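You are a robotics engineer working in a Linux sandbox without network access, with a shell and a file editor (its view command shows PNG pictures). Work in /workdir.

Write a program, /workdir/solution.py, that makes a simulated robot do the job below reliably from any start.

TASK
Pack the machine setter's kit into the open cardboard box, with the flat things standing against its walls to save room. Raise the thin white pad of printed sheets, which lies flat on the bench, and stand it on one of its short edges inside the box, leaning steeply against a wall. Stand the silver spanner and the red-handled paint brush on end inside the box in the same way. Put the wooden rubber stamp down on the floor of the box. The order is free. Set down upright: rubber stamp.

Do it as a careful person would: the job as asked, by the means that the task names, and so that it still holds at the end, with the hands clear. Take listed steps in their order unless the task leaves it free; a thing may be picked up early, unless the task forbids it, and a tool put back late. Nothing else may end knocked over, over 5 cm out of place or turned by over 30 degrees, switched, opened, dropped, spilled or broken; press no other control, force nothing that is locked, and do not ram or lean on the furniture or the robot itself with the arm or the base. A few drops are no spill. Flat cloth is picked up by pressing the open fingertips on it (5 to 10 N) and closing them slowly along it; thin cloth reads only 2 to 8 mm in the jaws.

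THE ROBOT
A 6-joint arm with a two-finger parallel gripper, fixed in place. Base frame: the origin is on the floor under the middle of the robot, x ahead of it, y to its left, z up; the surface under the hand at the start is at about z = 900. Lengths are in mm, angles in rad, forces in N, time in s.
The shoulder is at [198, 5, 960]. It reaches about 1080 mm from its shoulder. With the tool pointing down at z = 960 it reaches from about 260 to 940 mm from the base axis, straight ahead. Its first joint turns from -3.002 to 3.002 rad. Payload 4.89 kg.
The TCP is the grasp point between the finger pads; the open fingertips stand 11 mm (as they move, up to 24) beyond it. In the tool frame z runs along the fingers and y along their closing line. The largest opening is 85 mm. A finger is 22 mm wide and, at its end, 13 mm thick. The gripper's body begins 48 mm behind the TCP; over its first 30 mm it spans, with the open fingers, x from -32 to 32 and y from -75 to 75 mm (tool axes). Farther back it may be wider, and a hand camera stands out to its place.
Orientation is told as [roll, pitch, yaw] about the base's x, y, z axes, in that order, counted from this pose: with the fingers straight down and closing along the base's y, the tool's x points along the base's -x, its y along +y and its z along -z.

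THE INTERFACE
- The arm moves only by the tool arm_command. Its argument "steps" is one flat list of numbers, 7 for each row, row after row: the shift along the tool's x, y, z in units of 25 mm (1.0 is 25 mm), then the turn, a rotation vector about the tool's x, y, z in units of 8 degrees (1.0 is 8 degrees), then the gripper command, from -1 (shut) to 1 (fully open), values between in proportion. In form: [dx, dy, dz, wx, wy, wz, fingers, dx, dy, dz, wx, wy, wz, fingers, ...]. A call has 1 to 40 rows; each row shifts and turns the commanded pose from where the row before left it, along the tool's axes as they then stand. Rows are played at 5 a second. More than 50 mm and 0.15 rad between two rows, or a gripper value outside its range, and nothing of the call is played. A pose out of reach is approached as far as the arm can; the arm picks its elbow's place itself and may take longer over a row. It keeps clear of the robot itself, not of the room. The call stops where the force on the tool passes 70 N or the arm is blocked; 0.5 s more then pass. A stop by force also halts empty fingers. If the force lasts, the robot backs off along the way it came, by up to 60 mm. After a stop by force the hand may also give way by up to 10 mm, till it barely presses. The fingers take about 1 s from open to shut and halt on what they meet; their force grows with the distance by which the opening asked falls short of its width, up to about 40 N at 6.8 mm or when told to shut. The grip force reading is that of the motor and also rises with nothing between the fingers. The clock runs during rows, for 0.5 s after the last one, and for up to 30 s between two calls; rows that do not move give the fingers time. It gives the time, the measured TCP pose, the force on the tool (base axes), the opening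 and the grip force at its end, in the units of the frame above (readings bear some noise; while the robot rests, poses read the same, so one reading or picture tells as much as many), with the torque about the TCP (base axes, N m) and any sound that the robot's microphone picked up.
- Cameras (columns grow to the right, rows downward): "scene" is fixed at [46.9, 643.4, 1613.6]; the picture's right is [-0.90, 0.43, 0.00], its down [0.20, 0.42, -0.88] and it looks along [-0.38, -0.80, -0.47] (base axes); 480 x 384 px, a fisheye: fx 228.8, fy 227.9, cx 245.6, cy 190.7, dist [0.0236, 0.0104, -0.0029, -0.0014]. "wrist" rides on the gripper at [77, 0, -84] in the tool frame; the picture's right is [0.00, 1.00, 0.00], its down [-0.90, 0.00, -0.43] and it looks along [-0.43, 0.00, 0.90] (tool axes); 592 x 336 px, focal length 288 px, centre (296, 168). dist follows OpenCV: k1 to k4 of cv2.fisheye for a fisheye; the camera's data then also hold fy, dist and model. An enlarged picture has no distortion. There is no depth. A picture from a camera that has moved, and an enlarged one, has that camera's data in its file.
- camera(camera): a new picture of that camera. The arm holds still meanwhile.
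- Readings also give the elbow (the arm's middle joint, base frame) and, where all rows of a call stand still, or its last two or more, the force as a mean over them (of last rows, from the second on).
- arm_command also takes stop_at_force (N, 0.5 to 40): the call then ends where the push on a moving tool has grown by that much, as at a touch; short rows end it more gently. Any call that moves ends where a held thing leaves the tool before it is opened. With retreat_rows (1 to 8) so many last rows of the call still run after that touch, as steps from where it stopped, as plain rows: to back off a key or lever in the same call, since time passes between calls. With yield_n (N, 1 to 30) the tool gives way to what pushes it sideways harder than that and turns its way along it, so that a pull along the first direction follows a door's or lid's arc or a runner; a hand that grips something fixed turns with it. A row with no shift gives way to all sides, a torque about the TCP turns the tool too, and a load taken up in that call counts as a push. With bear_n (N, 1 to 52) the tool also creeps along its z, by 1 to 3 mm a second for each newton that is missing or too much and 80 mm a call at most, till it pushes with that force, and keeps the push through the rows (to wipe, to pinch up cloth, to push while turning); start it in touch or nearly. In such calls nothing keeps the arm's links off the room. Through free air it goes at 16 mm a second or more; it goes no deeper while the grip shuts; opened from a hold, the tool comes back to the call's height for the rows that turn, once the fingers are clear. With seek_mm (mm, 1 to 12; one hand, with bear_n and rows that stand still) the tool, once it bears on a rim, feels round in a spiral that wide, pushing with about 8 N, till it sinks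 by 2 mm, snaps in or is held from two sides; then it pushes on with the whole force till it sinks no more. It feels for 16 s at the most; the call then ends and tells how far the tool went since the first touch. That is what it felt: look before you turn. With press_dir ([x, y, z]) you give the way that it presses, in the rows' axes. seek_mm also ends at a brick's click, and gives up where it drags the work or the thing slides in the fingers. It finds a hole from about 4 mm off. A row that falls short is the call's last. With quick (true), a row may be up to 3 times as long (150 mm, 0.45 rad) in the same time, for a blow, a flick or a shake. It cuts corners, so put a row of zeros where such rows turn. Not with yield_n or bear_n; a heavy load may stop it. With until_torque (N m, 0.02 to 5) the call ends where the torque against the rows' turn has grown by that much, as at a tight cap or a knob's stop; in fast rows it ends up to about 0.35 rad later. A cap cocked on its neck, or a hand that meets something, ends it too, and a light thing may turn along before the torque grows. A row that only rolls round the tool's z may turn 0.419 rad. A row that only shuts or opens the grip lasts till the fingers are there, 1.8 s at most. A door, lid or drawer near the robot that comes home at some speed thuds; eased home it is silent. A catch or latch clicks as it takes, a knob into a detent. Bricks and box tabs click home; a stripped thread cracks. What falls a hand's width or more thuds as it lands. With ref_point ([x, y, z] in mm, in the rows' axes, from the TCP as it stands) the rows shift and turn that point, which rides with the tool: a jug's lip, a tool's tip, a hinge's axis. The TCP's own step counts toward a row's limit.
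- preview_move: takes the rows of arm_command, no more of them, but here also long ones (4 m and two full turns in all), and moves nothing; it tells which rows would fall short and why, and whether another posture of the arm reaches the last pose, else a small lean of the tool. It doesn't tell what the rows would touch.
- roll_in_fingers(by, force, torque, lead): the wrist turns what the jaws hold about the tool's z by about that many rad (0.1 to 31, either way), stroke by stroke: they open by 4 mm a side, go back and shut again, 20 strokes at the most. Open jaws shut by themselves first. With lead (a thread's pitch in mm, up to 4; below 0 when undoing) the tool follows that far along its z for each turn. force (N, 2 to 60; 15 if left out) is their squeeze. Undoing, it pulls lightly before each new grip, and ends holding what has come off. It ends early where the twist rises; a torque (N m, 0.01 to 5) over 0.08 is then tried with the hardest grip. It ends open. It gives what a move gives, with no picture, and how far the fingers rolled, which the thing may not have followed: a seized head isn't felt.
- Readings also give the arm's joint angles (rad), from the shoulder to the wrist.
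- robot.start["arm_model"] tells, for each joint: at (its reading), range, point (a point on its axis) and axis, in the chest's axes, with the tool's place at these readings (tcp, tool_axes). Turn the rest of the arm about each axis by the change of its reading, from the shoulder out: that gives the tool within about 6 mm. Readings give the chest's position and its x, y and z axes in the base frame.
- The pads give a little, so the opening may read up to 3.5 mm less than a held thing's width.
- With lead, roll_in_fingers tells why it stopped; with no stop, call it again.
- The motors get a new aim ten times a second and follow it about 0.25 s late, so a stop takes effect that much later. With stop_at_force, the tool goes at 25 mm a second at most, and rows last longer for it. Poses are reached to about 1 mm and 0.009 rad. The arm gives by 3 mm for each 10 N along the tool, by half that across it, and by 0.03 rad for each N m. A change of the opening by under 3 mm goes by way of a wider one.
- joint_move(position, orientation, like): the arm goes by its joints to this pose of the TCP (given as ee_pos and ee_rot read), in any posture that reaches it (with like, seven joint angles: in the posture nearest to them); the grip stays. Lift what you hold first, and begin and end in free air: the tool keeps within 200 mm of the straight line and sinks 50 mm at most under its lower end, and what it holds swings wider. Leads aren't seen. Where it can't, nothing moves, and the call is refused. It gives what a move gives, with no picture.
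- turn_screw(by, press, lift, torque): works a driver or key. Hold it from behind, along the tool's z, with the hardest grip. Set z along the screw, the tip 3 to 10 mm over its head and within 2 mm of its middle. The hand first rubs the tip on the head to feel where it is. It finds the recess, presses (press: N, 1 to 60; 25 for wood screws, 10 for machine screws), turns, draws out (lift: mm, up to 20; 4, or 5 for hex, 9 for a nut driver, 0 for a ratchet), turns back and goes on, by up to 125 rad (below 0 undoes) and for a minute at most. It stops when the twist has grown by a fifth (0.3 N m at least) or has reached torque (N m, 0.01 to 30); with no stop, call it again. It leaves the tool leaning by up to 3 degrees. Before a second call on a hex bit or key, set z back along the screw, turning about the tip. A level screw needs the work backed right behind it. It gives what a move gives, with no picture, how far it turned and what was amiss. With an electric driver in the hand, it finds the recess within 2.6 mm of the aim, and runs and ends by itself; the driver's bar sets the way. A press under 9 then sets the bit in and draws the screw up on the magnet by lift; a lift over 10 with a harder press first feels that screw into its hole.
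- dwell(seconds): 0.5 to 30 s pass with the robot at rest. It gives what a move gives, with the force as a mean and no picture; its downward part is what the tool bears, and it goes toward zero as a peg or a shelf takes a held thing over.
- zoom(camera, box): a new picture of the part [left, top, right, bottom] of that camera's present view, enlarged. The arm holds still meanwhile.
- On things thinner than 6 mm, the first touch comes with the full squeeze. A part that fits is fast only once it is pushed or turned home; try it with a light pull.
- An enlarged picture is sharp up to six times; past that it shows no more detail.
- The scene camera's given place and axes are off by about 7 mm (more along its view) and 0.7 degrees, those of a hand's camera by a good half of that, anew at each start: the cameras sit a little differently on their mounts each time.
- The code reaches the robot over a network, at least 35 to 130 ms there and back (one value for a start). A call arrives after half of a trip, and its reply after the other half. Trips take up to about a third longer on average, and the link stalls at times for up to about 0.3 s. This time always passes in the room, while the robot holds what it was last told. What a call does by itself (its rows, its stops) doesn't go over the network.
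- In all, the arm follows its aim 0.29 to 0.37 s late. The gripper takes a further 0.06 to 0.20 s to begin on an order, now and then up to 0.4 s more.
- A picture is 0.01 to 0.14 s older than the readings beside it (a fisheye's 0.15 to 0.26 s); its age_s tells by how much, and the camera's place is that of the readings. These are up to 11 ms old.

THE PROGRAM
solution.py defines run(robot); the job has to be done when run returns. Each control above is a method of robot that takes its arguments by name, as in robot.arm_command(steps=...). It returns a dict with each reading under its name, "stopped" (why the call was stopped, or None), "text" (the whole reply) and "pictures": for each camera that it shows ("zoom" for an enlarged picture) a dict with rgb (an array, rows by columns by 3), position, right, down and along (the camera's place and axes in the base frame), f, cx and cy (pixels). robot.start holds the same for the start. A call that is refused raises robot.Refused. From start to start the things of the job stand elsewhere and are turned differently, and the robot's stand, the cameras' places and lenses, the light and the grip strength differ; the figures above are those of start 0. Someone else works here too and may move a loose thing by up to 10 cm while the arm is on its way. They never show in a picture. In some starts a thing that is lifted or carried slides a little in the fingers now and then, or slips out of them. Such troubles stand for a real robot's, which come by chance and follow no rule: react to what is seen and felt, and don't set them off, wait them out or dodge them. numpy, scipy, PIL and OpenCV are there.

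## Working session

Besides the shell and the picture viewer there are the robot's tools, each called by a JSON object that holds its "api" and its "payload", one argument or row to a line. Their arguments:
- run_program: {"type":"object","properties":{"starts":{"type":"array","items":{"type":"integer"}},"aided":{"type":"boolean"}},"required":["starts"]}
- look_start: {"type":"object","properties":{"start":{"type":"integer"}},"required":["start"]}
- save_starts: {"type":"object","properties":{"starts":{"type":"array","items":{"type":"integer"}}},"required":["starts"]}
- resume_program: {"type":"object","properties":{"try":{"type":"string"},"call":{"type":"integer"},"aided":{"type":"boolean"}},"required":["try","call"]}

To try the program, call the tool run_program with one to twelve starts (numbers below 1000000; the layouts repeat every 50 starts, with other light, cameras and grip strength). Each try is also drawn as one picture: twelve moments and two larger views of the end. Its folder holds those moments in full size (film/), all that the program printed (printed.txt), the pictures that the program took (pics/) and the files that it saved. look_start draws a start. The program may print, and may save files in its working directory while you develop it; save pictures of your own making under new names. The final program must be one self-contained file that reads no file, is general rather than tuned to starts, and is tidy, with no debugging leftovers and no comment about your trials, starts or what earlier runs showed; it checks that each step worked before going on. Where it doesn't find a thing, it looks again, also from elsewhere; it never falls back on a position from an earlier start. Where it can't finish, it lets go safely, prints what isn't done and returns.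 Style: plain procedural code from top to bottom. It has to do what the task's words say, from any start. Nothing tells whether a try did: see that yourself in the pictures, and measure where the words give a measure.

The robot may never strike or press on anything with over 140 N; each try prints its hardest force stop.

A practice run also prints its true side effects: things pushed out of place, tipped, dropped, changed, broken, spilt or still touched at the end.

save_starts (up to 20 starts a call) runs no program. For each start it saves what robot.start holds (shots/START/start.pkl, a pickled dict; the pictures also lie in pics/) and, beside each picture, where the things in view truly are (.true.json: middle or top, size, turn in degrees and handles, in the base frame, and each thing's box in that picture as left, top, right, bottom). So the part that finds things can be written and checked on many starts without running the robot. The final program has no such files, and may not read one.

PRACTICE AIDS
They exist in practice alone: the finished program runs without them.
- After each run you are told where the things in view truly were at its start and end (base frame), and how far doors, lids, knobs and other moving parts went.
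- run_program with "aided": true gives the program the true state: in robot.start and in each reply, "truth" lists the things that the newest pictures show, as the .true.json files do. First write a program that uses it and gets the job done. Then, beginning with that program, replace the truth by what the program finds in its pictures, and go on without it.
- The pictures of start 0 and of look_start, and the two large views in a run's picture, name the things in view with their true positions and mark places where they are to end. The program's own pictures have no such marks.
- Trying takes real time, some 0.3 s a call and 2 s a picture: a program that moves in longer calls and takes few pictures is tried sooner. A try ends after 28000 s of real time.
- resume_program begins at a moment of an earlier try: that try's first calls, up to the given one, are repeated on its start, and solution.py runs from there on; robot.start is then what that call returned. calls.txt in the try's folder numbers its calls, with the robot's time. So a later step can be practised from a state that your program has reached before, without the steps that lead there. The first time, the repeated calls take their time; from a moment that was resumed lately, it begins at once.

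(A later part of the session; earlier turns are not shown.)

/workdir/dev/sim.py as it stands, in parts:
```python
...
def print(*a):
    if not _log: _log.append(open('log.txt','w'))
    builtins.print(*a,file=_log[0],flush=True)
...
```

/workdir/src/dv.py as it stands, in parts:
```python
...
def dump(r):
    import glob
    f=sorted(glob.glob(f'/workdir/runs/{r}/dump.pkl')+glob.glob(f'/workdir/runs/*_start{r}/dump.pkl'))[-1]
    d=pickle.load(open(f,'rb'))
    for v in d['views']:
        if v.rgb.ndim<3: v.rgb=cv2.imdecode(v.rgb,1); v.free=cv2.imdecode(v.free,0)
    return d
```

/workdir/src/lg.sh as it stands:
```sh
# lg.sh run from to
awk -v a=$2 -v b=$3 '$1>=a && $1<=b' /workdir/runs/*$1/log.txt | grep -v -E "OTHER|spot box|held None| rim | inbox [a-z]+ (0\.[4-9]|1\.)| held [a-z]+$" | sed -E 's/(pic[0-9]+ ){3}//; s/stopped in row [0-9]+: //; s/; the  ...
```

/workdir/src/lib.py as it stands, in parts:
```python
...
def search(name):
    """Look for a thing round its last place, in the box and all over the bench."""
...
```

```bash
cd /workdir/src; sed -n 416,520p a_head.py; cat c_grip.py c_hbox.py
```

```text
def clear_path(path, distance):
    """Whether the arm keeps its distance from everything along a path; it may be closer at the ends."""
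    load = (job.width, job.held, job.grip if job.held else None)
    way = np.cumsum(np.linalg.norm(np.diff(path, axis=0, prepend=path[:1]), axis=1))
    first, last = room_at(path[[0, -1]], *load) - 2
    margin = np.minimum(np.minimum(first + 40 * way, last + 40 * (way[-1] - way)), distance)
    return all(np.all(room_at(path[::every], *load) >= margin[::every]) for every in (5, 1))


def low_routes(start, end):
    """Routes that carry a thing low along the front of the bench, and raise and turn it late."""
    ends = arm_frames(np.array([start, end]))[0]
    middles = (ends @ job.grip)[:, :3, 3]
    first, last = within(job.bench, middles)[:, 1]
    for share, depth, higher in product((0, 0.25, 0.45, 0.6, 0.75), (110, 170, 230), (0, 60)):
        place = placed(job.bench, [[depth, first + share * (last - first), 0]])[0]
        corners = []
        for T, middle, rise_by in zip(ends, middles, (higher, -higher)):
            swing = np.diff([np.arctan2(*(point - ARM_BASE)[1::-1]) for point in (middle, place)])[0]
            corners.append(joints_for(flat_pose(*place[:2], middle[2] + rise_by, swing) @ shifted(T, -middle)[None]))
        if all(corner is not None for corner in corners):
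            yield [start, corners[0][0], corners[1][0], end]


def route_costs(routes):
    """How long routes are; with a thing in the hand, stretches count the more the worse a fall there would be."""
    shares = np.linspace(0, 1, 8)[:, None]
    Q = np.concatenate([routes[:, i, None] * (1 - shares) + routes[:, i + 1, None] * shares for i in range(3)], 1)
    lengths = np.linalg.norm(np.diff(Q, axis=1) * [2, 1.5, 1, 1, 1, 1], axis=2)
    if not job.held:
        return lengths.sum(1)
    middles = (arm_frames(Q[:, 1:].reshape(-1, 6))[0] @ job.grip)[:, :3, 3]
    depth, _, height = within(job.bench, middles).T
    off_bench = np.interp(depth - height / 6, [-150, 0, 60], [12, 4, 0]) + np.interp(depth + height / 6, [260, 380], [0, 3])
    over_box = np.interp((np.abs(within(job.box, middles)[:, :2]) - BOX_HALF).max(1), [0, 110], [2, 0])
    return (lengths * ((0.3 + height / 300) * (1 + over_box) + off_bench).reshape(lengths.shape)).sum(1)


def first_clear(routes, distance):
    """The cheapest of these routes on which the arm keeps its distance, or None."""
    routes = routes[np.argsort(route_costs(routes))]
    return next((route for route in routes if clear_path(joint_path(route), distance)), None)


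def improved(route, distance):
    """A cheaper route than this one, found by shifting its corners at random."""
    for spread in np.geomspace(0.3, 0.04, 10):
        routes = np.repeat(route[None], 120, 0)
        routes[:, 1:3] += job.dice.normal(0, spread, (120, 2, 6)) * (job.dice.uniform(size=(120, 2, 6)) < 0.5)
        routes[:, 1:3] = np.clip(routes[:, 1:3], JOINT_LOW, JOINT_HIGH)
        better = first_clear(np.concatenate([routes[route_costs(routes) < route_costs(route[None])], [route]]), distance)
        route = route if better is None else better
    return route


def route_to(goal):
    """A free path in joint space to a tool pose, direct or by way of other postures; None if there is none."""
    start, end = job.joints, joints_for(goal[None])[0]
    routes = [np.linspace(start, end, 4)] + (list(low_routes(start, end)) if job.held else [])
    for spread in np.linspace(0.05, 0.7, 500):
        shares = np.sort(job.dice.uniform(0, 1, (2, 1)), 0) + job.dice.normal(0, spread / 2, (2, 6))
        bulge = job.dice.normal(0, spread, (job.dice.integers(1, 3), 6)) * [0.3, 0.6, 0.6, 0.8, 0.5, 0.3]
        corners = start + np.clip(shares, 0, 1) * (end - start) + bulge
        routes.append([start, *np.clip(corners, JOINT_LOW, JOINT_HIGH), end])
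    for distance in (22, 12, 4):
        route = first_clear(np.array(routes), distance)
        if route is not None:
            return joint_path(improved(route, distance) if job.held else route)
    return None


def path_poses(path, goal):
    return np.concatenate([line([job.aim, *arm_frames(path[1:])[0]], 45, 0.14)[1:], [goal]])


def travel(goal):
    """Go to a tool pose through free air, rising first if there is no way from here."""
    if joints_for(goal[None]) is None:
        raise Setback("a place is out of the arm's reach")
    for _ in range(5):
        path = route_to(goal)
        if path is not None:
            stopped = play(path_poses(path, goal))
            check_hold()
            if stopped is None:
                return
            if stopped == "out of reach":
                continue
            raise Setback(f"the arm was stopped: {stopped}")
        higher = shifted(job.aim, 60 * EZ)
        if joints_for(higher[None]) is None or creep(higher, force=8):
            break
    raise Setback("there is no free way for the arm")


def box_in_place(views):
    """Whether the box's rim shows where it is thought to be, on each side that the views see from within."""
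    rim = shifted(job.box, (RIM_Z - BENCH_Z) * EZ)
    rings = np.array([outline("box", grown, 240) for grown in range(-9, 10, 3)])
    points, normals = placed(rim, rings * [1, 1, 0]), rings[0, :, 2]
    steps, counts = 0, 0
    for view in views:
        spots = pixels(view, points)
        x, y = (rings[0, :, :2] - within(rim, view.pose[:3, 3])[:2]).T
        seen = (sample(np.float32(beside_held(view)), spots).min(0) > 0.99) & (x * np.cos(normals) + y * np.sin(normals) > 15)
        wood = sample(warmth(blur(log_colour(view), 0.7)), spots)
        steps, counts = steps + (wood[:-2] - wood[2:]) * seen, counts + seen
    sides = [side for side in np.round(normals / (np.pi / 2)) % 4 == np.arange(4)[:, None] if counts[side].sum() > 8]
    contrasts = [steps[:, side].sum(1).max() / counts[side].sum() for side in sides]
    log("rim", np.array(contrasts) * 100)
    return min(contrasts, default=0) > SURE["rim"]


def close_looks(name, rest=np.eye(3)):
    """What a thing looks like from near: rows of x, y, direction, trait, weight and z; the stamp may be tipped by `rest`."""
    def circle(x, radius, span=3.0, middle=np.pi):
        angles = middle + np.linspace(-span, span, 20)
        return np.column_stack([x + radius * np.cos(angles), radius * np.sin(angles), angles])

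    rim = outline(name, -0.5 * (name == "brush"), 120)
    if name == "spanner":
        notch = placed(flat_pose(74, 0, 105 * DEG, 15 * DEG), block(range(-1, 12, 2), (-6.5, 6.5), [0]))
        cues = [("edge", 0.25, rim[np.abs(rim[:, 0] + 3) < 58], 0.5), ("edge", 0.35, circle(74, 14.3, 2.5, 195 * DEG), 1.5),
                ("edge", 0.1, notch, 1), ("edge", 0.05, circle(74.5, 6.2, 1.0, 195 * DEG), 2),
                ("edge", 0.15, circle(-76.5, 10.5), 3), ("edge", 0.2, circle(-76.5, 7.3), 2)]
        for weight, xs in ((0.15, range(41, 49)), (0.15, range(-27, 13, 2)), (-0.25, [*range(16, 37, 2), 52, 54, 56]),
                           (-0.05, range(-45, -31, 2))):
            cues += [(trait, weight, block(xs, (-1.5, 1.5), [0]), 1.5) for trait in ("edge", "busy")]
    elif name == "brush":
        handle = (rim[:, 0] > -100) & (rim[:, 0] < 12)
        across = np.arange(-18, 19, 4)
        cues = [("edge", 0.35, rim[rim[:, 0] > -100], 1.5), ("edge", 0.15, circle(-96.5, 13, 1.3), 10),
                ("edge", 0.1, block([14], across, [0]), 8.5), ("edge", 0.1, block([52.5], across, [0]), 7),
                ("edge", 0.15, circle(-100.5, 3.4), 9),
                ("red", 0.25, outline(name, -2.5, 120)[handle], 1.5), ("red", -0.25, outline(name, 1.5, 120)[handle], 1.5),
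                ("red", 0.1, block([11.5], across, [0]), 8.5), ("red", -0.1, block([16.5], across, [0]), 8.5)]
    elif name == "pad":
        cues = [("edge", 1.0, rim, 3)]
    else:
        corners, knob = block((-31, 31), (-16, 16), (-36, -22)) @ rest.T, KNOB_Z * rest[:, 2]
        top = corners[np.argsort(corners[:, 2])[4:]]
        rim[:, :2] = rim[:, :2] * np.ptp(top[:, :2], axis=0) / SIZE[name][:2] + top[:, :2].mean(0)
        cues = [("edge", 0.6, rim[np.linalg.norm(rim[:, :2] - knob[:2], axis=1) > 21], top[:, 2].mean()),
                ("edge", 0.4, circle(0, KNOB_RADIUS) + knob * [1, 1, 0], knob[2])]
        if rest[2, 2] < 0.5:
            way = np.arctan2(knob[1], knob[0])
            neck = [(x, side * np.interp(x, [-6, 16], [8, 15]), way + side * (1.57 + 0.3 * (x > -6)))
                    for x, side in product(range(-18, 17, 4), (-1, 1))]
            cues[1:] = [("edge", 0.15, circle(0, KNOB_RADIUS, 1.6, way) + knob * [1, 1, 0], knob[2]),
                        ("edge", 0.25, neck @ turn(EZ, way).T, 0)]
        if rest[2, 2] < -0.1:
            cues += [("red", 0.03, [point * [1, 1, 0]], point[2]) for point in block((-22, -8, 6), (-8, 8), [-39]) @ rest.T]
    return probe_rows(cues)


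def close_maps(view, mask, faint=False):
    """Where a view is seen, red and busy, and its edges' directions; with faint, shading counts less and fine edges more."""
    colour = blur(log_colour(view), 0.6)
    grey = colour.mean(2, keepdims=True)
    traits = traits_of(colour - grey + 3.5 * (grey - blur(grey, 2.0)[..., None]) if faint else colour, 0)
    return np.dstack(traits[[0, 1, -3, -2, -1]]) * mask[..., None]


def close_likeness(looks, view, maps, poses):
    """How well a thing that has these looks fits the maps of a view, for each of these poses."""
    points = looks[:, [0, 1, 5]]
    ahead = points + np.column_stack([-np.sin(looks[:, 2]), np.cos(looks[:, 2]), 0 * looks[:, 2]])
    spots = pixels(view, placed(poses, points))
    u, v = np.moveaxis(unit(pixels(view, placed(poses, ahead)) - spots), -1, 0)
    seen, red, busy, straight, diagonal = np.moveaxis(sample(maps, spots), -1, 0)
    edge = straight * (v * v - u * u) - diagonal * 2 * u * v + 0.25 * (1 - seen)
    traits = [looks[:, 3] == TRAITS.index(trait) for trait in ("red", "busy")]
    return np.select(traits, [red, busy], edge) @ looks[:, 4]


def fit_close(name, view, poses_for, grids, costs):
    """The likeliest (likeness, numbers) for a thing, among the poses that poses_for makes of rows of numbers.

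    grids holds the values to try for each number, and costs how much less likely a unit of it is.
    """
    looks, maps = close_looks(name), close_maps(view, view.free)

    def likeness(numbers):
        return close_likeness(looks, view, maps, poses_for(numbers)) - np.abs(numbers) @ costs

    steps = np.array([grid[1] - grid[0] for grid in grids])
    trials = np.array(list(product(*grids)))
    scores = np.concatenate([likeness(part) for part in np.array_split(trials, len(trials) // 1000 + 1)])
    fits = [climb(lambda x: likeness(x[None] * steps)[0], trial / steps, 0.7) * steps for trial in trials[np.argsort(-scores)[:6]]]
    return max(((likeness(fit[None])[0], fit) for fit in fits), key=lambda entry: entry[0])


def spanner_both_ways(view, T):
    """Close fits (likeness, pose) of a spanner that lies about at T, either way round; only the good ones."""
    grids = [np.arange(-14, 15, 2), np.arange(-3, 4, 1.5), np.arange(-2, 3)]
    for start in (T, T @ flat_pose(0, 0, 0, np.pi)):
        def poses(numbers):
            return start @ pose(numbers * [1, 1, 0], turn(EZ, numbers[:, 2] * DEG))
        likeness, numbers = fit_close("spanner", view, poses, grids, np.zeros(3))
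        if likeness > 0.64:
            yield likeness, poses(numbers[None])[0]


def grip_seen(view, doubt):
    """How the spanner or the brush now sits in the fingers, in which it can pivot and slide: (likeness, grip)."""
    pivot = pose(within(job.grip, [0, 0, tip_z(job.width) - 4]) * EX)
    centred = pose(job.grip[:3, 3] * [1, 0, 1], tool_axes(job.grip[:3, 2] * [1, 0, 1], job.grip[:3, 1] * EY))

    def grips(numbers):
        pitch, yaw, along, aside = numbers.T
        swing = pose(np.zeros(3), turn(EY, pitch * DEG) @ turn(EZ, yaw * DEG))
        return centred @ pivot @ swing @ pose(np.outer(along, EX) + np.outer(aside, EY)) @ np.linalg.inv(pivot)

    grids = [np.arange(-10, 37, 2), np.arange(-3, 4, 1.5), np.arange(-15, 31, 3), np.arange(-1, 2)]
    costs = doubt * np.array([0.002, 0.003, 0.001, 0.01])
    likeness, numbers = fit_close(job.held, view, lambda numbers: view.tool @ grips(numbers), grids, costs)
    job.dbg = numbers
    return likeness, grips(numbers[None])[0]


def seen_in_box(name, view):
    """How a packed thing stands, near where it was left: (likeness, pose)."""
    rest = job.things[name]
    foot = rest[:3, 3] - SIZE[name][0] / 2 * rest[2, 0] * rest[:3, 0]

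    def poses(numbers):
        x, y, yaw, lean = numbers.T
        swing = turn(EZ, yaw * DEG) @ turn(rest[:3, 1], lean * DEG)
        return pose(foot + np.outer(x, EX) + np.outer(y, EY), swing) @ shifted(rest, -foot)

    grids = [np.arange(-15, 16, 2.5), np.arange(-15, 16, 2.5), np.arange(-6, 7, 6), np.arange(-6, 7, 2)]
    likeness, numbers = fit_close(name, view, poses, grids, [0.002, 0.002, 0.003, 0.003])
    job.dbg = numbers
    return likeness, poses(numbers[None])[0]


def in_box(T, margin=0.0):
    return np.all(np.abs(within(job.box, T[:3, 3])[:2]) < BOX_HALF + margin)


def boxed_things():
    return {name for name, T in job.things.items() if in_box(T)}


def resting_in_box(balls, numbers):
    """Poses in which a body rests within the box's walls, for rows of x, y, yaw, pitch, roll and lift."""
    x, y, yaw, pitch, roll, lift = numbers.T
    axes = turn(EZ, yaw) @ turn(EY, pitch) @ turn(EX, roll)
    points = balls[:, :3] @ np.swapaxes(axes, 1, 2)
    low, high = (points - balls[:, 3:]).min(1), (points + balls[:, 3:]).max(1)
    slack = BOX_HALF + np.maximum(high[:, 2:] - low[:, 2:] - 190, 0) / 2 + 3
    place = np.clip(np.column_stack([x, y]), -slack - low[:, :2], slack - high[:, :2])
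    return job.box @ pose(np.column_stack([place, FLOOR_Z - BENCH_Z - low[:, 2] + np.maximum(lift, 0)]), axes)


def into_box(view, but):
    """Mask of the pixels that show the inside of the box, without its creases and all known things but one."""
    corners = block(*np.outer(BOX_HALF + 1, (-1, 1)), (FLOOR_Z - BENCH_Z, RIM_Z - BENCH_Z))
    mask = np.zeros_like(view.free)
    blot(mask, view, placed(job.box, corners), 1)
    spots = np.int32(pixels(view, placed(job.box, corners)))
    for a, b in zip(*np.nonzero((corners[:, None] != corners).sum(2) == 1)):
        cv2.line(mask, spots[a], spots[b], 0, 9)
    for name in boxed_things() - job.lost - {but}:
        balls = moved_balls(job.things[name], thing_balls(name))
        radii = (balls[:, 3] + 7) * view.lens[0, 0] / within(view.pose, balls[:, :3])[:, 2]
        for spot, radius in zip(pixels(view, balls[:, :3]), radii):
            cv2.circle(mask, np.int32(spot), int(radius), 0, -1)
    return mask * view.free


def unpropped(balls, poses):
    """A cost for standing steeply without leaning on a wall."""
    points = placed(np.linalg.inv(job.box) @ poses, balls[:, :3])
    upper = points[..., 2] > points[..., 2].mean(1, keepdims=True)
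    free = np.where(upper, (BOX_HALF - np.abs(points[..., :2])).min(-1) - balls[:, 3], 50).min(1)
    return 0.005 * np.maximum(free - 3, 0) * ramp(poses[:, 2, 3] - FLOOR_Z, 52, 65)


def match_in_box(name, views, rest):
    """The likeliest (likeness, pose) of a thing anywhere in the box: many guesses, bred on ever sharper maps."""
    maps = [close_maps(view, into_box(view, name), True) for view in views]
    looks, balls = close_looks(name, rest), thing_balls(name)
    balls = moved_balls(pose([0, 0, 0], rest), balls) if name == "stamp" else balls[np.abs(balls[:, 0]) > 0.7 * balls[-1, 0]]

    def likeness(probes, hazy, poses):
        total = -unpropped(balls, poses)
        for view, layers in zip(views, hazy):
            ray = np.einsum("ni,nij->nj", view.pose[:3, 3] - poses[:, :3, 3], poses[:, :3, :3])
            broadside = np.interp(np.abs(unit(ray[:, 1:])[:, 1]), [0, 0.6], [0.3, 1])
            total = total + close_likeness(probes, view, layers, poses) * broadside / len(views)
        return total

    free = np.array([1, 1, 1] + [name != "stamp"] * 3)
    steps = np.array([1, 1, 0.015, 0.015, 0.04, 0.6])
    guesses = job.dice.uniform(-1, 1, (10000 if name == "stamp" else 100000, 6)) * [*BOX_HALF, np.pi, 1.57, 1.57, 0] * free
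    guesses[:, 3:5] *= job.dice.uniform(size=(len(guesses), 2)) < [0.7, 0.4]
    for haze, every, kept in ((5, 8, 1500), (4, 6, 800), (3, 4, 400), (2, 1, 200), (1.5, 1, 100), (1, 1, 40), (0.6, 1, 10)):
        hazy = [blur(layers, haze) for layers in maps]
        probes = looks[looks[:, 4] > 0][::every] if every > 1 else looks
        scores = np.concatenate([likeness(probes, hazy, resting_in_box(balls, part))
                                 for part in np.array_split(guesses, len(guesses) // 1000 + 1)])
        best = guesses[np.argsort(-scores)]
        best = best[np.sort(np.unique(np.round(best / (2 * haze * steps)), axis=0, return_index=True)[1])[:kept]]
        guesses = np.vstack([best] + [best + job.dice.normal(0, haze * steps, best.shape) * free for _ in range(6000 // kept)])
    return scores.max(), resting_in_box(balls, best[:1])[0] @ pose([0, 0, 0], rest)
```

```bash
cd /workdir/src; sh lg.sh 033_start134 100 1000 150 | head -150
```

```text
 115 move stamp take call39
 123 MOVED stamp [ 103. -991. 939.] -12.00 -> [ 25. -790. 955.] 19.00 tilt 0 pic14
 123 spot stamp 0.74 [38.7 -785.4 939.0 y18.3] err [14.4 -0.1] -0.7 tilt 0 pic14
 126 spot stamp 0.89 [25.1 -789.0 939.0 y19.0] err [0.4 0.9] -0.0 tilt 0 pic15
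 137 shut 32.60 32.00
 141 call48 STOP the held thing left the tool [] rows 5 p [25.1, -788.1, 1030.3] w 0.0 held stamp since 3.8
 141 call48 SLIP stamp [-0.9 -0.3 4.5] -> [ -7.7 61.8 114.4] w 0.0 tilt 89 since 3.8 z 1030.3
 141 setback stamp the stamp slipped out of the fingers call48
 145 MOVED stamp [ 25. -790. 955.] 19.00 -> [ 12. -727. 916.] 4.00 tilt 89 pic16
 145 spot stamp 0.62 [12.3 -716.7 939.0 y93.5] err [ 1.1 10.3] 89.5 tilt 89 pic16
 186 spot stamp 0.63 [14.4 -724.7 922.0 y-72.6] err [2.5 2.1] -76.6 tilt 89 pic28
 198 spot stamp 0.63 [12.1 -720.8 939.0 y95.9] err [0.5 6.2] -88.1 tilt 89 pic29
 208 deep stamp 0.21 [407.6 -484.1 928.8 y35.3] pic33 err [411.6 214.7] 31.3 tilt 89 my 108 dz 13 pic33
 208 setback stamp the stamp was not found call86
 226 move brush shift call87
 234 spot brush 0.93 [804.2 -105.6 908.5 y47.8] err [-1.7 -0.5] 0.8 tilt 0 pic34
 241 touch 0.24
 246 shut 51.20 49.00
 273 move brush take call102
 277 MOVED brush [ 805. -104. 908.] 47.00 -> [ 621. -198. 908.] -15.00 tilt 0 pic35
 277 spot brush 0.89 [619.5 -195.8 908.5 y-15.9] err [-2. 1.7] -0.9 tilt 0 pic35
 284 touch 0.32
 288 shut 30.60 27.34
 291 call110 STOP the held thing left the tool [] rows 4 p [545.4, -174.5, 940.7] w 0.0 held brush since 2.4
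 291 setback brush the brush slipped out of the fingers call110
 296 spot brush 0.92 [623.2 -194.7 908.5 y-17.0] err [1.4 2.9] 0.0 tilt 0 pic36
 296 move brush take call113
 301 spot brush 0.89 [619.4 -194.2 908.5 y-18.0] err [-2.4 2.2] -1.0 tilt 0 pic37
 307 touch 0.18
 312 shut 30.90 27.34
 314 call121 STOP the held thing left the tool [] rows 4 p [545.1, -170.4, 940.6] w 0.0 held brush since 2.1
 314 setback brush the brush slipped out of the fingers call121
 319 spot brush 0.92 [618.2 -192.3 908.5 y-19.5] err [-3.8 2.6] -0.5 tilt 0 pic38
 319 move brush take call124
 324 spot brush 0.88 [619.0 -193.0 908.5 y-19.5] err [-2.8 2.2] -0.5 tilt 0 pic39
 331 touch 0.07
 335 shut 30.90 27.34
 339 grip 0.88 [-0.6 -1.5 2.4 0.8] 5.58 pic40 inhand [48.6 1. 67. ] model [46.3 -0.4 64.8] tilt 0 model 0
 352 call135 SLIP brush [48.6 1. 67. ] -> [44.9 1. 69.8] w 30.9 tilt 79 since 17.1 z 1320.0
 352 over pic41 inhand [44.9 1. 69.8] model [46.3 -0.4 64.8] tilt 79 model 76 call136
 352 grip 0.86 [ 2.4 -1.1 1.5 0.9] 7.77 pic41 inhand [44.9 1. 69.8] model [46.3 -0.4 64.8] tilt 79 model 76
 355 over pic42 inhand [45.1 1.5 70.9] model [45.5 0.4 67.9] tilt 77 model 76 call138
 360 grip 0.84 [0.2 0. 0.4 1. ] 3.58 pic43 inhand [44.6 1.4 70.8] model [45.5 0.4 67.9] tilt 77 model 76
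 370 floor True 1.28
 370 grip 0.82 [-0.2 -0.1 -0.9 0.7] 3.26 pic44 inhand [45.1 0.8 70.5] model [46.4 0.5 68.7] tilt 77 model 76
 383 move pad slide call148
 390 spot pad 0.93 [604.4 -34.2 903.0 y159.6] err [-1. -1.3] 0.6 tilt 0 pic46
 397 touch 0.07
 406 MOVED pad [603. -35. 903.] 159.00 -> [570. -2. 903.] 135.00 tilt 0 pic47
 406 spot pad 0.94 [570.1 -1.9 903.0 y135.1] err [ 0. -0.1] 0.1 tilt 0 pic47
 406 move pad pinch call159
 412 prepinch pic48
 431 shut 6.20 6
 450 call166 SLIP pad [ 0.8 -0. 74.5] -> [ 2.4 0.2 78.6] w 6.2 tilt 98 since 19.3 z 1277.9
 450 over pic49 inhand [ 2.4 0.2 78.6] model [ 0. 0. 73.5] tilt 98 model 98 call167
 463 floor True 5.63
 479 MOVED pad [ 409. -477. 1200.] -58.00 -> [ 419. -489. 978.] -51.00 tilt 106 pic50
 479 MOVED box [ 348. -402. 1000.] 129.00 -> [ 350. -404. 1000.] 129.00 tilt 0 pic50
 479 move spanner take call175
 489 spot spanner 1.02 [837.9 46.3 904.5 y35.3] err [-0.2 1.7] 0.3 tilt 1 pic51
 497 touch -0.06
 501 shut 12.80 12.60
 504 grip 0.91 [-0.2 -0.6 0.8 0.7] 1.88 pic52 inhand [23.2 0.5 55.5] model [23.6 -0.2 55. ] tilt 1 model 1
 519 call186 SLIP spanner [23.2 0.5 55.5] -> [20.9 -0. 58.2] w 12.8 tilt 80 since 18.2 z 1278.1
 519 over pic53 inhand [20.9 -0. 58.2] model [23.6 -0.2 55. ] tilt 80 model 76 call187
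 519 grip 0.72 [ 4.3 0.7 -0.7 0.8] 11.04 pic53 inhand [20.9 -0. 58.2] model [23.6 -0.2 55. ] tilt 80 model 76
 522 over pic54 inhand [21.6 -0.5 59. ] model [20.8 -1.3 56.5] tilt 76 model 76 call189
 527 grip 0.85 [-0.1 0.8 -0.3 1. ] 0.71 pic55 inhand [21. -1. 58.1] model [20.8 -1.3 56.5] tilt 76 model 76
 538 floor True 1.49
 538 grip 0.87 [-0.1 0.6 -0.8 1.1] 1.07 pic56 inhand [21.6 -0.5 58.3] model [21.7 -1.3 57.6] tilt 76 model 76
 563 spot stamp 0.61 [13.2 -717.7 939.0 y94.0] err [1.8 9.2] 90.0 tilt 89 pic58
 606 spot stamp 0.59 [14.7 -724.5 922.0 y-71.0] err [2.9 2.3] -75.0 tilt 89 pic71
 624 spot stamp 0.64 [10.7 -720.2 939.0 y90.6] err [-0.8 6.9] 86.6 tilt 89 pic72
 634 deep stamp 0.32 [412.2 -474.0 928.8 y-148.9] pic76 err [416.8 224.5] 27.1 tilt 89 my 108 dz 13 pic76
 634 setback stamp the stamp was not found call240
 655 spot stamp 0.61 [13.2 -718.9 939.0 y95.3] err [1.7 8. ] -88.7 tilt 89 pic77
 697 spot stamp 0.60 [14.0 -725.2 922.0 y-71.6] err [2.2 1.6] -75.6 tilt 89 pic89
 709 spot stamp 0.63 [11.3 -720.6 939.0 y93.1] err [-0.2 6.4] 89.1 tilt 89 pic90
 719 deep stamp 0.35 [421.4 -465.6 928.8 y-148.6] pic94 err [426.6 232.2] 27.4 tilt 89 my 108 dz 13 pic94
 719 move stamp draw call278
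 756 touch -2.08
 772 MOVED pad [ 419. -489. 978.] -51.00 -> [ 417. -485. 978.] -51.00 tilt 107 pic95
 772 MOVED box [ 350. -404. 1000.] 129.00 -> [ 348. -401. 1000.] 129.00 tilt 0 pic95
 772 MOVED spanner [ 286. -324. 990.] -55.00 -> [ 319. -293. 979.] -115.00 tilt 76 pic95
 772 MOVED brush [ 293. -452. 1014.] 40.00 -> [ 291. -450. 1014.] 41.00 tilt 77 pic95
 772 inbox spanner 0.23 [283.6 -308.8 986.7 y-53.3] err [ 29.3 -25.4] 61.7 tilt 76 my 66 dz 8 pic95
 783 deep spanner 0.51 [320.8 -291.6 980.0 y-116.8] pic99 err [-2.1 1.1] -1.8 tilt 76 my 69 dz 1 pic99
 807 deep stamp 0.35 [402.1 -476.1 928.8 y-146.0] pic103 err [406.6 223.1] 30.0 tilt 89 my 108 dz 13 pic103
 861 spot stamp 0.58 [15.0 -725.1 922.0 y-70.6] err [3.1 1.7] -74.6 tilt 89 pic115
 876 spot stamp 0.63 [12.5 -720.9 939.0 y98.8] err [0.9 6. ] -85.2 tilt 89 pic116
 876 deep stamp 0.35 [402.1 -476.1 928.8 y-146.0] pic103 err [406.7 223.1] 30.0 tilt 89 my 108 dz 13 pic116
 876 move spanner None call330
 876 setback spanner the hand has no room to take the spanner call330
 907 deep spanner 0.52 [320.2 -291.1 979.4 y-112.6] pic121 err [-2.2 0.3] 2.4 tilt 76 my 111 dz 0 pic121
 907 move spanner None call340
 907 setback spanner the hand has no room to take the spanner call340
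 938 deep spanner 0.51 [320.3 -289.7 983.5 y-114.0] pic126 err [-3.6 -0.2] 1.0 tilt 76 my 68 dz 5 pic126
 938 move spanner None call351
 938 setback spanner the hand has no room to take the spanner call351
 958 move stamp draw call352
 973 touch 41.15
 991 deep stamp 0.34 [305.5 -313.2 928.8 y77.7] pic131 err [321.7 392.3] 73.7 tilt 89 my 108 dz 13 pic131
```

```bash
cd /workdir/src; cat v5.py; cat dv.py; cat st.py; python st.py 033 2>&1 | tail -n +120
```

```text
from dv import *
rows=[]
for spec in sys.argv[1:]:
    r,ns=spec.split(':'); d=dump(r); ns=ns.split(','); k=0.62 if len(ns)>2 else 1.0
    rows.append(np.hstack([cv2.resize(d['views'][int(n)].rgb,None,fx=k,fy=k,interpolation=cv2.INTER_AREA) for n in ns]))
w=max(r.shape[1] for r in rows)
cv2.imwrite('/workdir/tmp.png',np.vstack([np.pad(r,((0,0),(0,w-r.shape[1]),(0,0))) for r in rows])[...,::-1])
import sys,pickle,time
sys.path.insert(0,'/workdir/src')
import numpy as np, cv2
NAMES={"pad of moulding recipe sheets":"pad","open cardboard box":"box","carton":"floor","spanner":"spanner","paint brush":"brush","rubber stamp":"stamp"}
def load(n,job):
    d=pickle.load(open(f'/workdir/data/cal{n}.pkl','rb'))
    job.__dict__.update(camera_fix=d['fix'],calibrated=True,things={},bench=d['bench'],bench_ends=d['ends'],width=0,held=None)
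    import lib; lib.balance_white(d['views'])
    tr={}
    for v in d['views']:
        for t in v.truth or []:
            if t['name'] in NAMES: tr[NAMES[t['name']]]=t
    return d['views'],d['pts'],tr
def why(Q,gap,name=None,grip=None,touching=False):
    import lib as L
    if Q is None: return 'unreachable'
    poses,corners=L.arm_frames(Q); links,lr=L.link_balls(corners)
    hand,tips=L.hand_balls(gap),L.finger_balls(gap)
    if grip is not None: tips=np.vstack([tips,L.moved_balls(grip,L.thing_balls(name))])
    balls=np.vstack([tips,hand]); points=np.concatenate([L.placed(poses,balls[:,:3]),links],1)
    radii=np.concatenate([balls[:,3],lr]); out=[]
    for k,f in (('bench',L.from_bench(points)),('box',L.from_box(points)),('mast',L.from_mast(points)),('other',L.from_others(points,name))):
        f=f-radii
        if touching and k in('bench','box'): f[:,:len(tips)]=np.inf
        i,j=np.unravel_index(f.argmin(),f.shape)
        out.append((f[i,j],f"{k} {f[i,j]:.0f} row {i}/{len(Q)} {balls[j].round() if j<len(balls) else 'link%d'%(j-len(balls))} at {L.within(L.job.bench,points[i,j]).round()}"))
    return min(out)[1]+f' total {L.room_at(Q,gap,name,grip,touching).min():.0f}'
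def state(r,n):
    import lib as L, glob
    f=sorted(glob.glob(f'/workdir/runs/*{r}/state{n}.pkl'))[-1]; L.job.__dict__.update(pickle.load(open(f,'rb'))); L.job.packed=set(L.job.packed); L.job.__dict__.setdefault('failed',[]); L.job.fits={}; L.job.__dict__.setdefault('pad_place',None)
def setup(n):
    import lib as L; job=L.job
    views,pts,tr=load(n,job)
    t=tr.get('floor') or tr['box']; c=t.get('centre',t.get('top')); job.box=L.flat_pose(c[0],c[1],900,np.radians(t['yaw']))
    job.things={k:L.flat_pose(*tr[k]['centre'],np.radians(tr[k]['yaw'])) for k in L.SIZE}; job.packed=set(); job.failed=[]; job.pad_place=None; job.lost=set(); job.fits={}
    points=pts[(pts[:,2]>910)&L.on_bench(pts,-12)]; job.points=points[L.cKDTree(points).query(points,14)[0][:,-1]<9]
    job.points=job.points[(L.from_box(job.points)>25)&(np.abs(L.within(job.box,job.points)[:,:2])>L.BOX_HALF).any(1)]
    L.map_clutter()
    return views,tr
def dump(r):
    import glob
    f=sorted(glob.glob(f'/workdir/runs/{r}/dump.pkl')+glob.glob(f'/workdir/runs/*_start{r}/dump.pkl'))[-1]
    d=pickle.load(open(f,'rb'))
    for v in d['views']:
        if v.rgb.ndim<3: v.rgb=cv2.imdecode(v.rgb,1); v.free=cv2.imdecode(v.free,0)
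    return d
import sys,glob,re
for a in sys.argv[1:]:
  for f in sorted(glob.glob(f'/workdir/runs/{a}*/log.txt'),key=lambda f:(f[14:17],int(re.search(r'start(\d+)',f)[1]))):
    L=open(f).read().splitlines(); out=[]
    for l in L:
        l=l.strip(); w=l.split()
        if len(w)<2: continue
        if 'STOP' in l and 'held None' in l and 'left the tool' in l: continue
        if 'STOP' in l or 'SLIP' in l or 'setback' in l or 'CRASH' in l: out.append(re.sub(r'stopped in row \d+: |; the commanded pose is now the measured one \[\]','',l)[:170])
        elif w[1]=='floor' and (w[2]!='True' or abs(float(w[3]))>7): out.append(l)
        elif w[1]=='touch' and abs(float(w[2]))>2: out.append(l)
        elif w[1]=='shut' and abs(float(w[2])-float(w[3]))>4: out.append(l)
        elif w[1]=='rim' and min([float(x) for x in re.findall(r'-?[\d.]+',l.split('rim')[1])] or [0])<50: out.append(l)
        elif w[1]=='inbox' and float(w[3])<0.4: out.append(l)
        elif w[1]=='grip' and (float(re.search(r'\] ([\d.]+)',l)[1])>9 or float(w[2])<0.35): out.append(l)
        elif w[1]=='spot' and (m:=re.search(r'err \[\s*(\S+)\s+(\S+?)\s*\] (\S+)',l)) and (max(abs(float(m[1])),abs(float(m[2])))>8 or (abs(float(m[3]))>8 and w[2] not in('stamp','pad'))) and float(w[3])>0.4 or w[1]=='spot' and float(w[3])<0.55: out.append(l)
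    moves=' '.join(l.split()[2][:2]+':'+l.split()[3][:2] for l in L if ' move ' in l)
    print(f.split('/')[3],L[-1].split()[0],moves,re.sub(r"[{}'(),\[\]]|\.0",'',L[-1].split('TRUE')[1]))
    for o in out: print('    ',o)
     615.5 setback spanner the hand has no room to take the spanner call203
     718.6 spot spanner 0.47 [614.0 21.2 904.5 y0.4] err [-2.9 -3.3] -178.6 tilt 179 pic74
     718.6 setback spanner the spanner was not found call249
     756.2 setback spanner the hand has no room to take the spanner call260
     795.4 setback spanner the hand has no room to take the spanner call271
     862.3 call283 STOP the held thing left the tool rows 40 p [612.9, -150.4, 1026.6] w 0.0 held stamp since 22.4
     862.3 call283 SLIP stamp [ 1.  -2.  19.4] -> [ 6.2  0.9 81.6] w 0.0 tilt 0 since 22.4 z 1026.6
     862.3 setback stamp the stamp slipped out of the fingers call283
033_start142 517.4 st:ta st:ta br:ta pa:sl pa:sl pa:sl pa:pi sp:ta  pad: 108 906 1048 spanner: 76 905 1077 brush: 74 904 1121 stamp: 0 906 984
     517.4 inbox spanner 0.34 [394.9 -543.7 987.0 y44.6] err [-3.7 10.7] -14.4 tilt 76 my 66 dz -4 pic52
033_start143 431.4 st:ta br:ta pa:sl pa:sl pa:pi sp:sh sp:ta  pad: 108 906 1049 spanner: 75 905 1076 brush: 75 905 1122 stamp: 0 906 984
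     30.4 spot box 0.48 [402.1 -611.4 1100.0 y-45.8] err [-0.4  0.2] -0.8 tilt None pic11
     431.4 inbox spanner 0.37 [354.6 -665.0 991.2 y45.4] err [2.6 0.2] 0.4 tilt 75 my 75 dz 0 pic35
033_start144 390.5 st:ta br:sh br:ta pa:sl pa:pi sp:ta  pad: 106 906 1050 spanner: 75 906 1076 brush: 74 904 1121 stamp: 0 906 984
```

```bash
cd /workdir/src; sh lg.sh 033_start141 455 900 150 | head -70; python v5.py 033_start134:16,29,58
```

```text
 456 touch 0.05
 460 shut 12.50 12.60
 464 grip 0.89 [0.6 0. 0.2 0.2] 1.45 pic42 inhand [22.9 -0. 56.2] model [23.6 -0.2 55.8] tilt 1 model 0
 479 call161 STOP the held thing left the tool [] rows 40 p [605.7, -99.1, 1262.6] w 0.0 held spanner since 18.7
 479 call161 SLIP spanner [22.9 -0. 56.2] -> [221.5 60.2 299.5] w 0.0 tilt 179 since 18.7 z 1262.6
 479 setback spanner the spanner slipped out of the fingers call161
 483 MOVED pad [ 504. -160. 978.] 7.00 -> [ 506. -163. 978.] 7.00 tilt 106 pic43
 483 MOVED box [ 609. -147. 1000.] -173.00 -> [ 610. -151. 1000.] -173.00 tilt 0 pic43
 483 MOVED spanner [519. 676. 971.] -29.00 -> [611. 18. 904.] 179.00 tilt 179 pic43
 483 MOVED brush [ 711. -138. 1013.] -174.00 -> [ 712. -141. 1013.] -173.00 tilt 76 pic43
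 498 deep spanner 0.37 [572.6 -124.3 914.4 y166.9] pic47 err [ 35.9 143. ] -12.1 tilt 179 my 34 dz 10 pic47
 498 move spanner None call172
 498 move stamp unpack call172
 546 shut 31.20 32.00
 569 move spanner shift call184
 587 touch -0.24
 591 shut 0.20 12.60
 591 miss True 0.96 [-0.3, 0.0, 0.5]
 601 MOVED stamp [ 614. -149. 945.] 11.00 -> [ 577. -385. 939.] -2.00 tilt 0 pic48
 615 deep spanner 0.33 [495.8 -131.0 972.3 y87.8] pic52 err [112.6 150.9] -91.2 tilt 179 my 40 dz 68 pic52
 615 move spanner None call203
 615 setback spanner the hand has no room to take the spanner call203
 645 deep spanner 0.34 [493.8 -85.8 990.7 y-71.0] pic57 err [115.4 105.8] 110.0 tilt 179 my 76 dz 87 pic57
 707 spot spanner 0.58 [611.3 19.9 904.5 y177.4] err [-0.3 -2. ] -1.6 tilt 179 pic73
 718 spot spanner 0.47 [614.0 21.2 904.5 y0.4] err [-2.9 -3.3] -178.6 tilt 179 pic74
 718 deep spanner 0.35 [493.9 -86.0 993.0 y-70.5] pic57 err [115.3 106.1] 110.5 tilt 179 my 76 dz 89 pic74
 718 setback spanner the spanner was not found call249
 756 deep spanner 0.38 [508.0 -140.2 954.4 y96.7] pic79 err [100.2 160. ] -82.3 tilt 179 my 30 dz 50 pic79
 756 move spanner None call260
 756 setback spanner the hand has no room to take the spanner call260
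 795 deep spanner 0.37 [506.9 -139.2 957.7 y94.5] pic84 err [101.3 159. ] -84.5 tilt 179 my 29 dz 54 pic84
 795 move spanner None call271
 795 setback spanner the hand has no room to take the spanner call271
 820 move stamp take call272
 831 spot stamp 0.90 [576.1 -383.7 939.0 y177.5] err [-1. 1.3] -0.5 tilt 0 pic85
 839 shut 30.90 32.00
 854 over pic86 inhand [ 1. -2. 19.4] model [-0.1 -1.6 21.6] tilt 6 model 0 call282
 862 call283 STOP the held thing left the tool [] rows 40 p [612.9, -150.4, 1026.6] w 0.0 held stamp since 22.4
 862 call283 SLIP stamp [ 1. -2. 19.4] -> [ 6.2 0.9 81.6] w 0.0 tilt 0 since 22.4 z 1026.6
 862 setback stamp the stamp slipped out of the fingers call283
 868 MOVED stamp [ 611. -152. 1172.] -168.00 -> [ 607. -150. 945.] -155.00 tilt 0 pic87
 878 deep stamp 0.62 [606.4 -148.9 945.0 y-156.6] pic91 err [ 0.1 -1.3] -1.6 tilt 0 my 0 dz 0 pic91
 878 END {'stamp', 'pad', 'brush'}
 878 cpu 302.50
 878 TRUE {'pad': (106, [906.0, 1050.0]), 'spanner': (179, [898.0, 909.0]), 'brush': (76, [905.0, 1122.0]), 'stamp': (0, [906.0, 984.0])}
```

View /workdir/tmp.png

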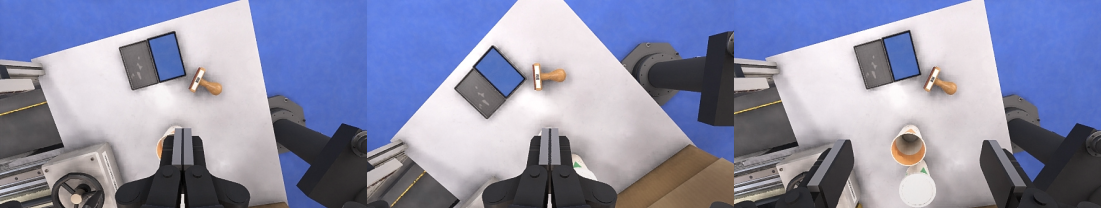

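```bash
cd /workdir/src; python - <<'E'
from dv import *
d=dump('033_start134'); e=dump('033_start141')
a=cv2.resize(d['views'][29].rgb[70:180,230:380],None,fx=4,fy=4,interpolation=cv2.INTER_CUBIC)
b=cv2.resize(d['views'][16].rgb[80:190,260:410],None,fx=4,fy=4,interpolation=cv2.INTER_CUBIC)
top=np.hstack([a,b]); bot=np.hstack([e['views'][74].rgb,e['views'][43].rgb])
bot=np.pad(bot,((0,0),(0,top.shape[1]-bot.shape[1]),(0,0)))
cv2.imwrite('/workdir/tmp.png',np.vstack([top,bot])[...,::-1])
E
grep -h " deep " /workdir/runs/0[23]*/log.txt | awk '{print}' | python -c "
import sys,re
from collections import defaultdict
D=defaultdict(list)
for l in sys.stdin:
    w=l.split(); m=re.search(r'err \[\s*(\S+)\s+(\S+?)\s*\]',l)
    if not m: continue
    ok=max(abs(float(m[1])),abs(float(m[2])))<20
    D[w[2],ok].append(float(w[3]))
for k in sorted(D): print(k,sorted(D[k]))
"
```

```text
('brush', True) [0.44, 0.45, 0.45, 0.46, 0.46, 0.55, 0.55, 0.56, 0.66, 0.66, 0.67, 0.67, 0.67, 0.68, 0.68, 0.68, 0.68, 0.68, 0.68, 0.68, 0.69, 0.69, 0.69, 0.69, 0.7, 0.71, 0.71, 0.72, 0.72, 0.72, 0.73, 0.74]
('pad', False) [0.33, 0.33, 0.33, 0.34, 0.34, 0.34, 0.35, 0.35, 0.35, 0.35]
('pad', True) [0.38, 0.38, 0.39, 0.39, 0.39, 0.39, 0.6, 0.78, 0.81, 0.81, 0.82]
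('spanner', False) [0.31, 0.33, 0.34, 0.34, 0.34, 0.34, 0.34, 0.34, 0.35, 0.35, 0.35, 0.37, 0.37, 0.38, 0.38, 0.38, 0.4, 0.41, 0.42, 0.44, 0.45, 0.47, 0.47, 0.47, 0.48, 0.48, 0.48, 0.49, 0.49, 0.49, 0.49, 0.5, 0.5, 0.5, 0.5, 0.51, 0.51]
('spanner', True) [0.37, 0.44, 0.45, 0.46, 0.46, 0.46, 0.47, 0.47, 0.48, 0.5, 0.51, 0.51, 0.52, 0.74, 0.75, 0.81, 0.81, 0.81, 0.82, 0.82]
('stamp', False) [0.21, 0.32, 0.34, 0.34, 0.35, 0.35, 0.35, 0.36, 0.36, 0.37, 0.37, 0.37, 0.37, 0.38, 0.39, 0.39, 0.39, 0.39, 0.4, 0.4, 0.4, 0.4, 0.4, 0.4, 0.4, 0.4, 0.4, 0.41, 0.41]
('stamp', True) [0.38, 0.38, 0.39, 0.39, 0.39, 0.39, 0.4, 0.4, 0.4, 0.4, 0.4, 0.4, 0.4, 0.4, 0.41, 0.41, 0.42, 0.42, 0.42, 0.42, 0.42, 0.42, 0.42, 0.42, 0.51, 0.52, 0.52, 0.52, 0.52, 0.52, 0.53, 0.54, 0.54, 0.57, 0.57, 0.57, 0.58, 0.58, 0.58, 0.58, 0.58, 0.58, 0.58, 0.58, 0.58, 0.58, 0.59, 0.59, 0.59, 0.59, 0.59, 0.59, 0.59, 0.6, 0.6, 0.6, 0.6, 0.6, 0.6, 0.6, 0.6, 0.6, 0.6, 0.6, 0.61, 0.61, 0.61, 0.61, 0.61, 0.61, 0.61, 0.61, 0.61, 0.61, 0.61, 0.61, 0.61, 0.61, 0.61, 0.62, 0.62, 0.62, 0.62, 0.62, 0.62, 0.65, 0.65, 0.67, 0.67, 0.68, 0.68, 0.68, 0.69, 0.7, 0.73]
```

View /workdir/tmp.png

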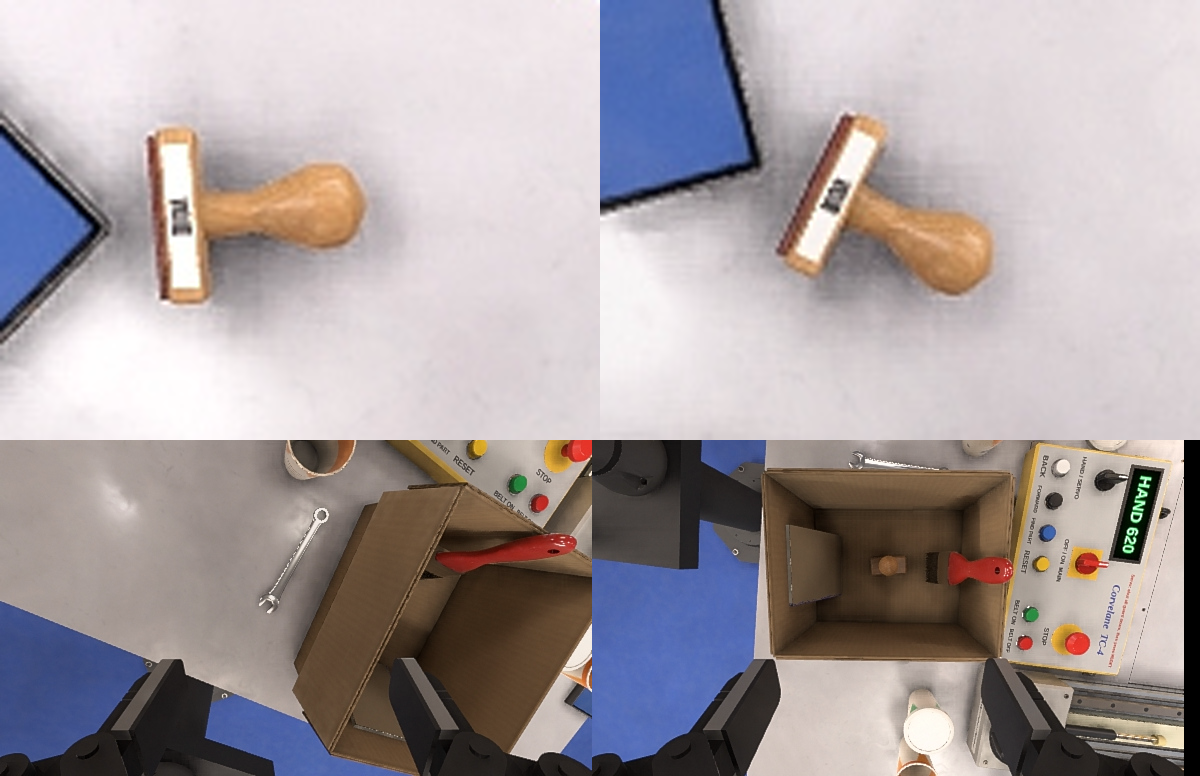

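```bash
cd /workdir/src; sh lg.sh 033_start135 330 400 150; ls ../runs/033_start135 | head -40; sed -n 136,145p ../runs/033_start135/calls.txt | cut -c1-300; cat t7.py; cat t30.py; python -c "import mujoco" ; du -sh ../runs; df -h /workdir | tail -1
```

```text
 331 shut 13.60 12.60
 356 move spanner take call131
 360 MOVED spanner [471. 737. 904.] -135.00 -> [478. 728. 904.] 151.00 tilt 1 pic34
 360 spot spanner 1.01 [477.9 729.0 904.5 y150.9] err [ 0.6 -0.8] -0.1 tilt 1 pic34
 367 touch 0.04
 371 shut 13.00 12.60
 374 grip 0.88 [ 5. 0.7 0.1 -0.4] 12.74 pic35 inhand [19.3 -0.8 59. ] model [23.2 1.2 56. ] tilt 5 model 1
 387 call142 STOP the held thing left the tool [] rows 40 p [458.8, 106.6, 1265.2] w 0.0 held spanner since 16.8
 387 call142 SLIP spanner [19.3 -0.8 59. ] -> [-195.6 510. 1059.2] w 0.0 tilt 179 since 16.8 z 1265.2
 387 setback spanner the spanner slipped out of the fingers call142
 392 MOVED spanner [479. 728. 967.] 151.00 -> [ 85. -49. 144.] -106.00 tilt 179 pic36
 392 spot spanner 0.51 [322.7 54.7 904.5 y-91.9] err [-165.2 199.9] 14.1 tilt 179 pic36
calls.txt
dump.pkl
film
film.png
log.txt
pics
printed.txt
solution.py
state100.pkl
state108.pkl
state115.pkl
state131.pkl
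state142.pkl
state190.pkl
state200.pkl
state212.pkl
state266.pkl
state277.pkl
state288.pkl
state289.pkl
state299.pkl
state300.pkl
state34.pkl
state43.pkl
state50.pkl
state65.pkl
state77.pkl
state79.pkl
state89.pkl
136 367.4 s arm_command
137 368.2 s arm_command
138 371.1 s arm_command
139 372.5 s arm_command
140 374.2 s arm_command
141 374.2 s camera
142 387.9 s arm_command
143 389.9 s arm_command
144 392.8 s arm_command
145 392.8 s camera
from dv import *
from lib import *
def d(T): return None if T is None else (round(T[0,3]), round(np.degrees(np.arccos(-T[2,2]))), 'up' if T[2,0]>=-1e-6 else 'down')
def b(w): return (*within(job.bench,w[:3,3])[:2].round().tolist(),round(np.degrees(wrap(yaw_of(w)-yaw_of(job.bench)))))
for n in sys.argv[1:]:
    setup(n); job.dice=np.random.default_rng(1); job.aim=pose([200,-500,1300],TOOL_DOWN)
    for name in ORDER:
        t0=time.time(); o=f'{n} {name} {b(job.things[name])} '
        for _ in range(3):
            m=next_move(name)
            if m is None: o+='NONE'; break
            k,p=m
            if k=='slide': job.things[name]=p.way[-1]; o+=f'slide {p.gap} {d(p.press)} {len(p.way)} {b(p.way[-1])} '
            elif k=='shift': job.things[name]=plan_set_down(name,np.linalg.inv(p)).rest; o+=f'shift {d(p)} {b(job.things[name])} '
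            else:
                grip=p.grip if k=='pinch' else np.linalg.inv(p); o+=f'{k} {d(p) if k=="take" else ""} '
                q=plan_place(name,grip,7) or plan_place(name,grip,3)
                o+=f'place {"NONE" if q is None else within(job.box,q.rest[:3,3])[:2].round()}'
                if q: job.things[name]=q.rest; job.packed.add(name)
                break
        print(o,round(time.time()-t0,1),flush=True)
from dv import *
from lib import *
r,n,name=sys.argv[1:4]
state(r,n); job.failed=job.failed
T=job.things[name]; print('thing',within(job.box,T[:3,3]).round(),(job.box[:3,:3].T@T[:3,:3]).round(2).T.tolist(),job.packed)
t0=time.time(); m=next_move(name); print(m and m[0],time.time()-t0)
if m and m[0] in('shift','take'):
    tool=T@m[1]; gap=open_for(name,m[1],in_box(T)); print(within(job.box,tool[:3,3]).round(),(job.box[:3,:3].T@tool[:3,:3]).round(2).T.tolist(),gap)
    print(why(joints_for(line([tool,shifted(tool,225*EZ)])),gap,name,None,True),'fingers',(from_box(placed(tool,finger_balls(gap)[:,:3]))-7).min())
if m and m[0]=='draw':
    tool=m[1][0]; print(within(job.box,tool[:3,3]).round(),(job.box[:3,:3].T@tool[:3,:3]).round(2).T.tolist())
    print(why(joints_for(line([tool,shifted(tool,225*EZ)])),0,name,None,True))
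if m is None:
    t0=time.time(); u=plan_unpack(name); print('unpack',u and u[0],time.time()-t0)
4.5G	../runs
/dev/vda        252G  6.4G   75G   8% /
```

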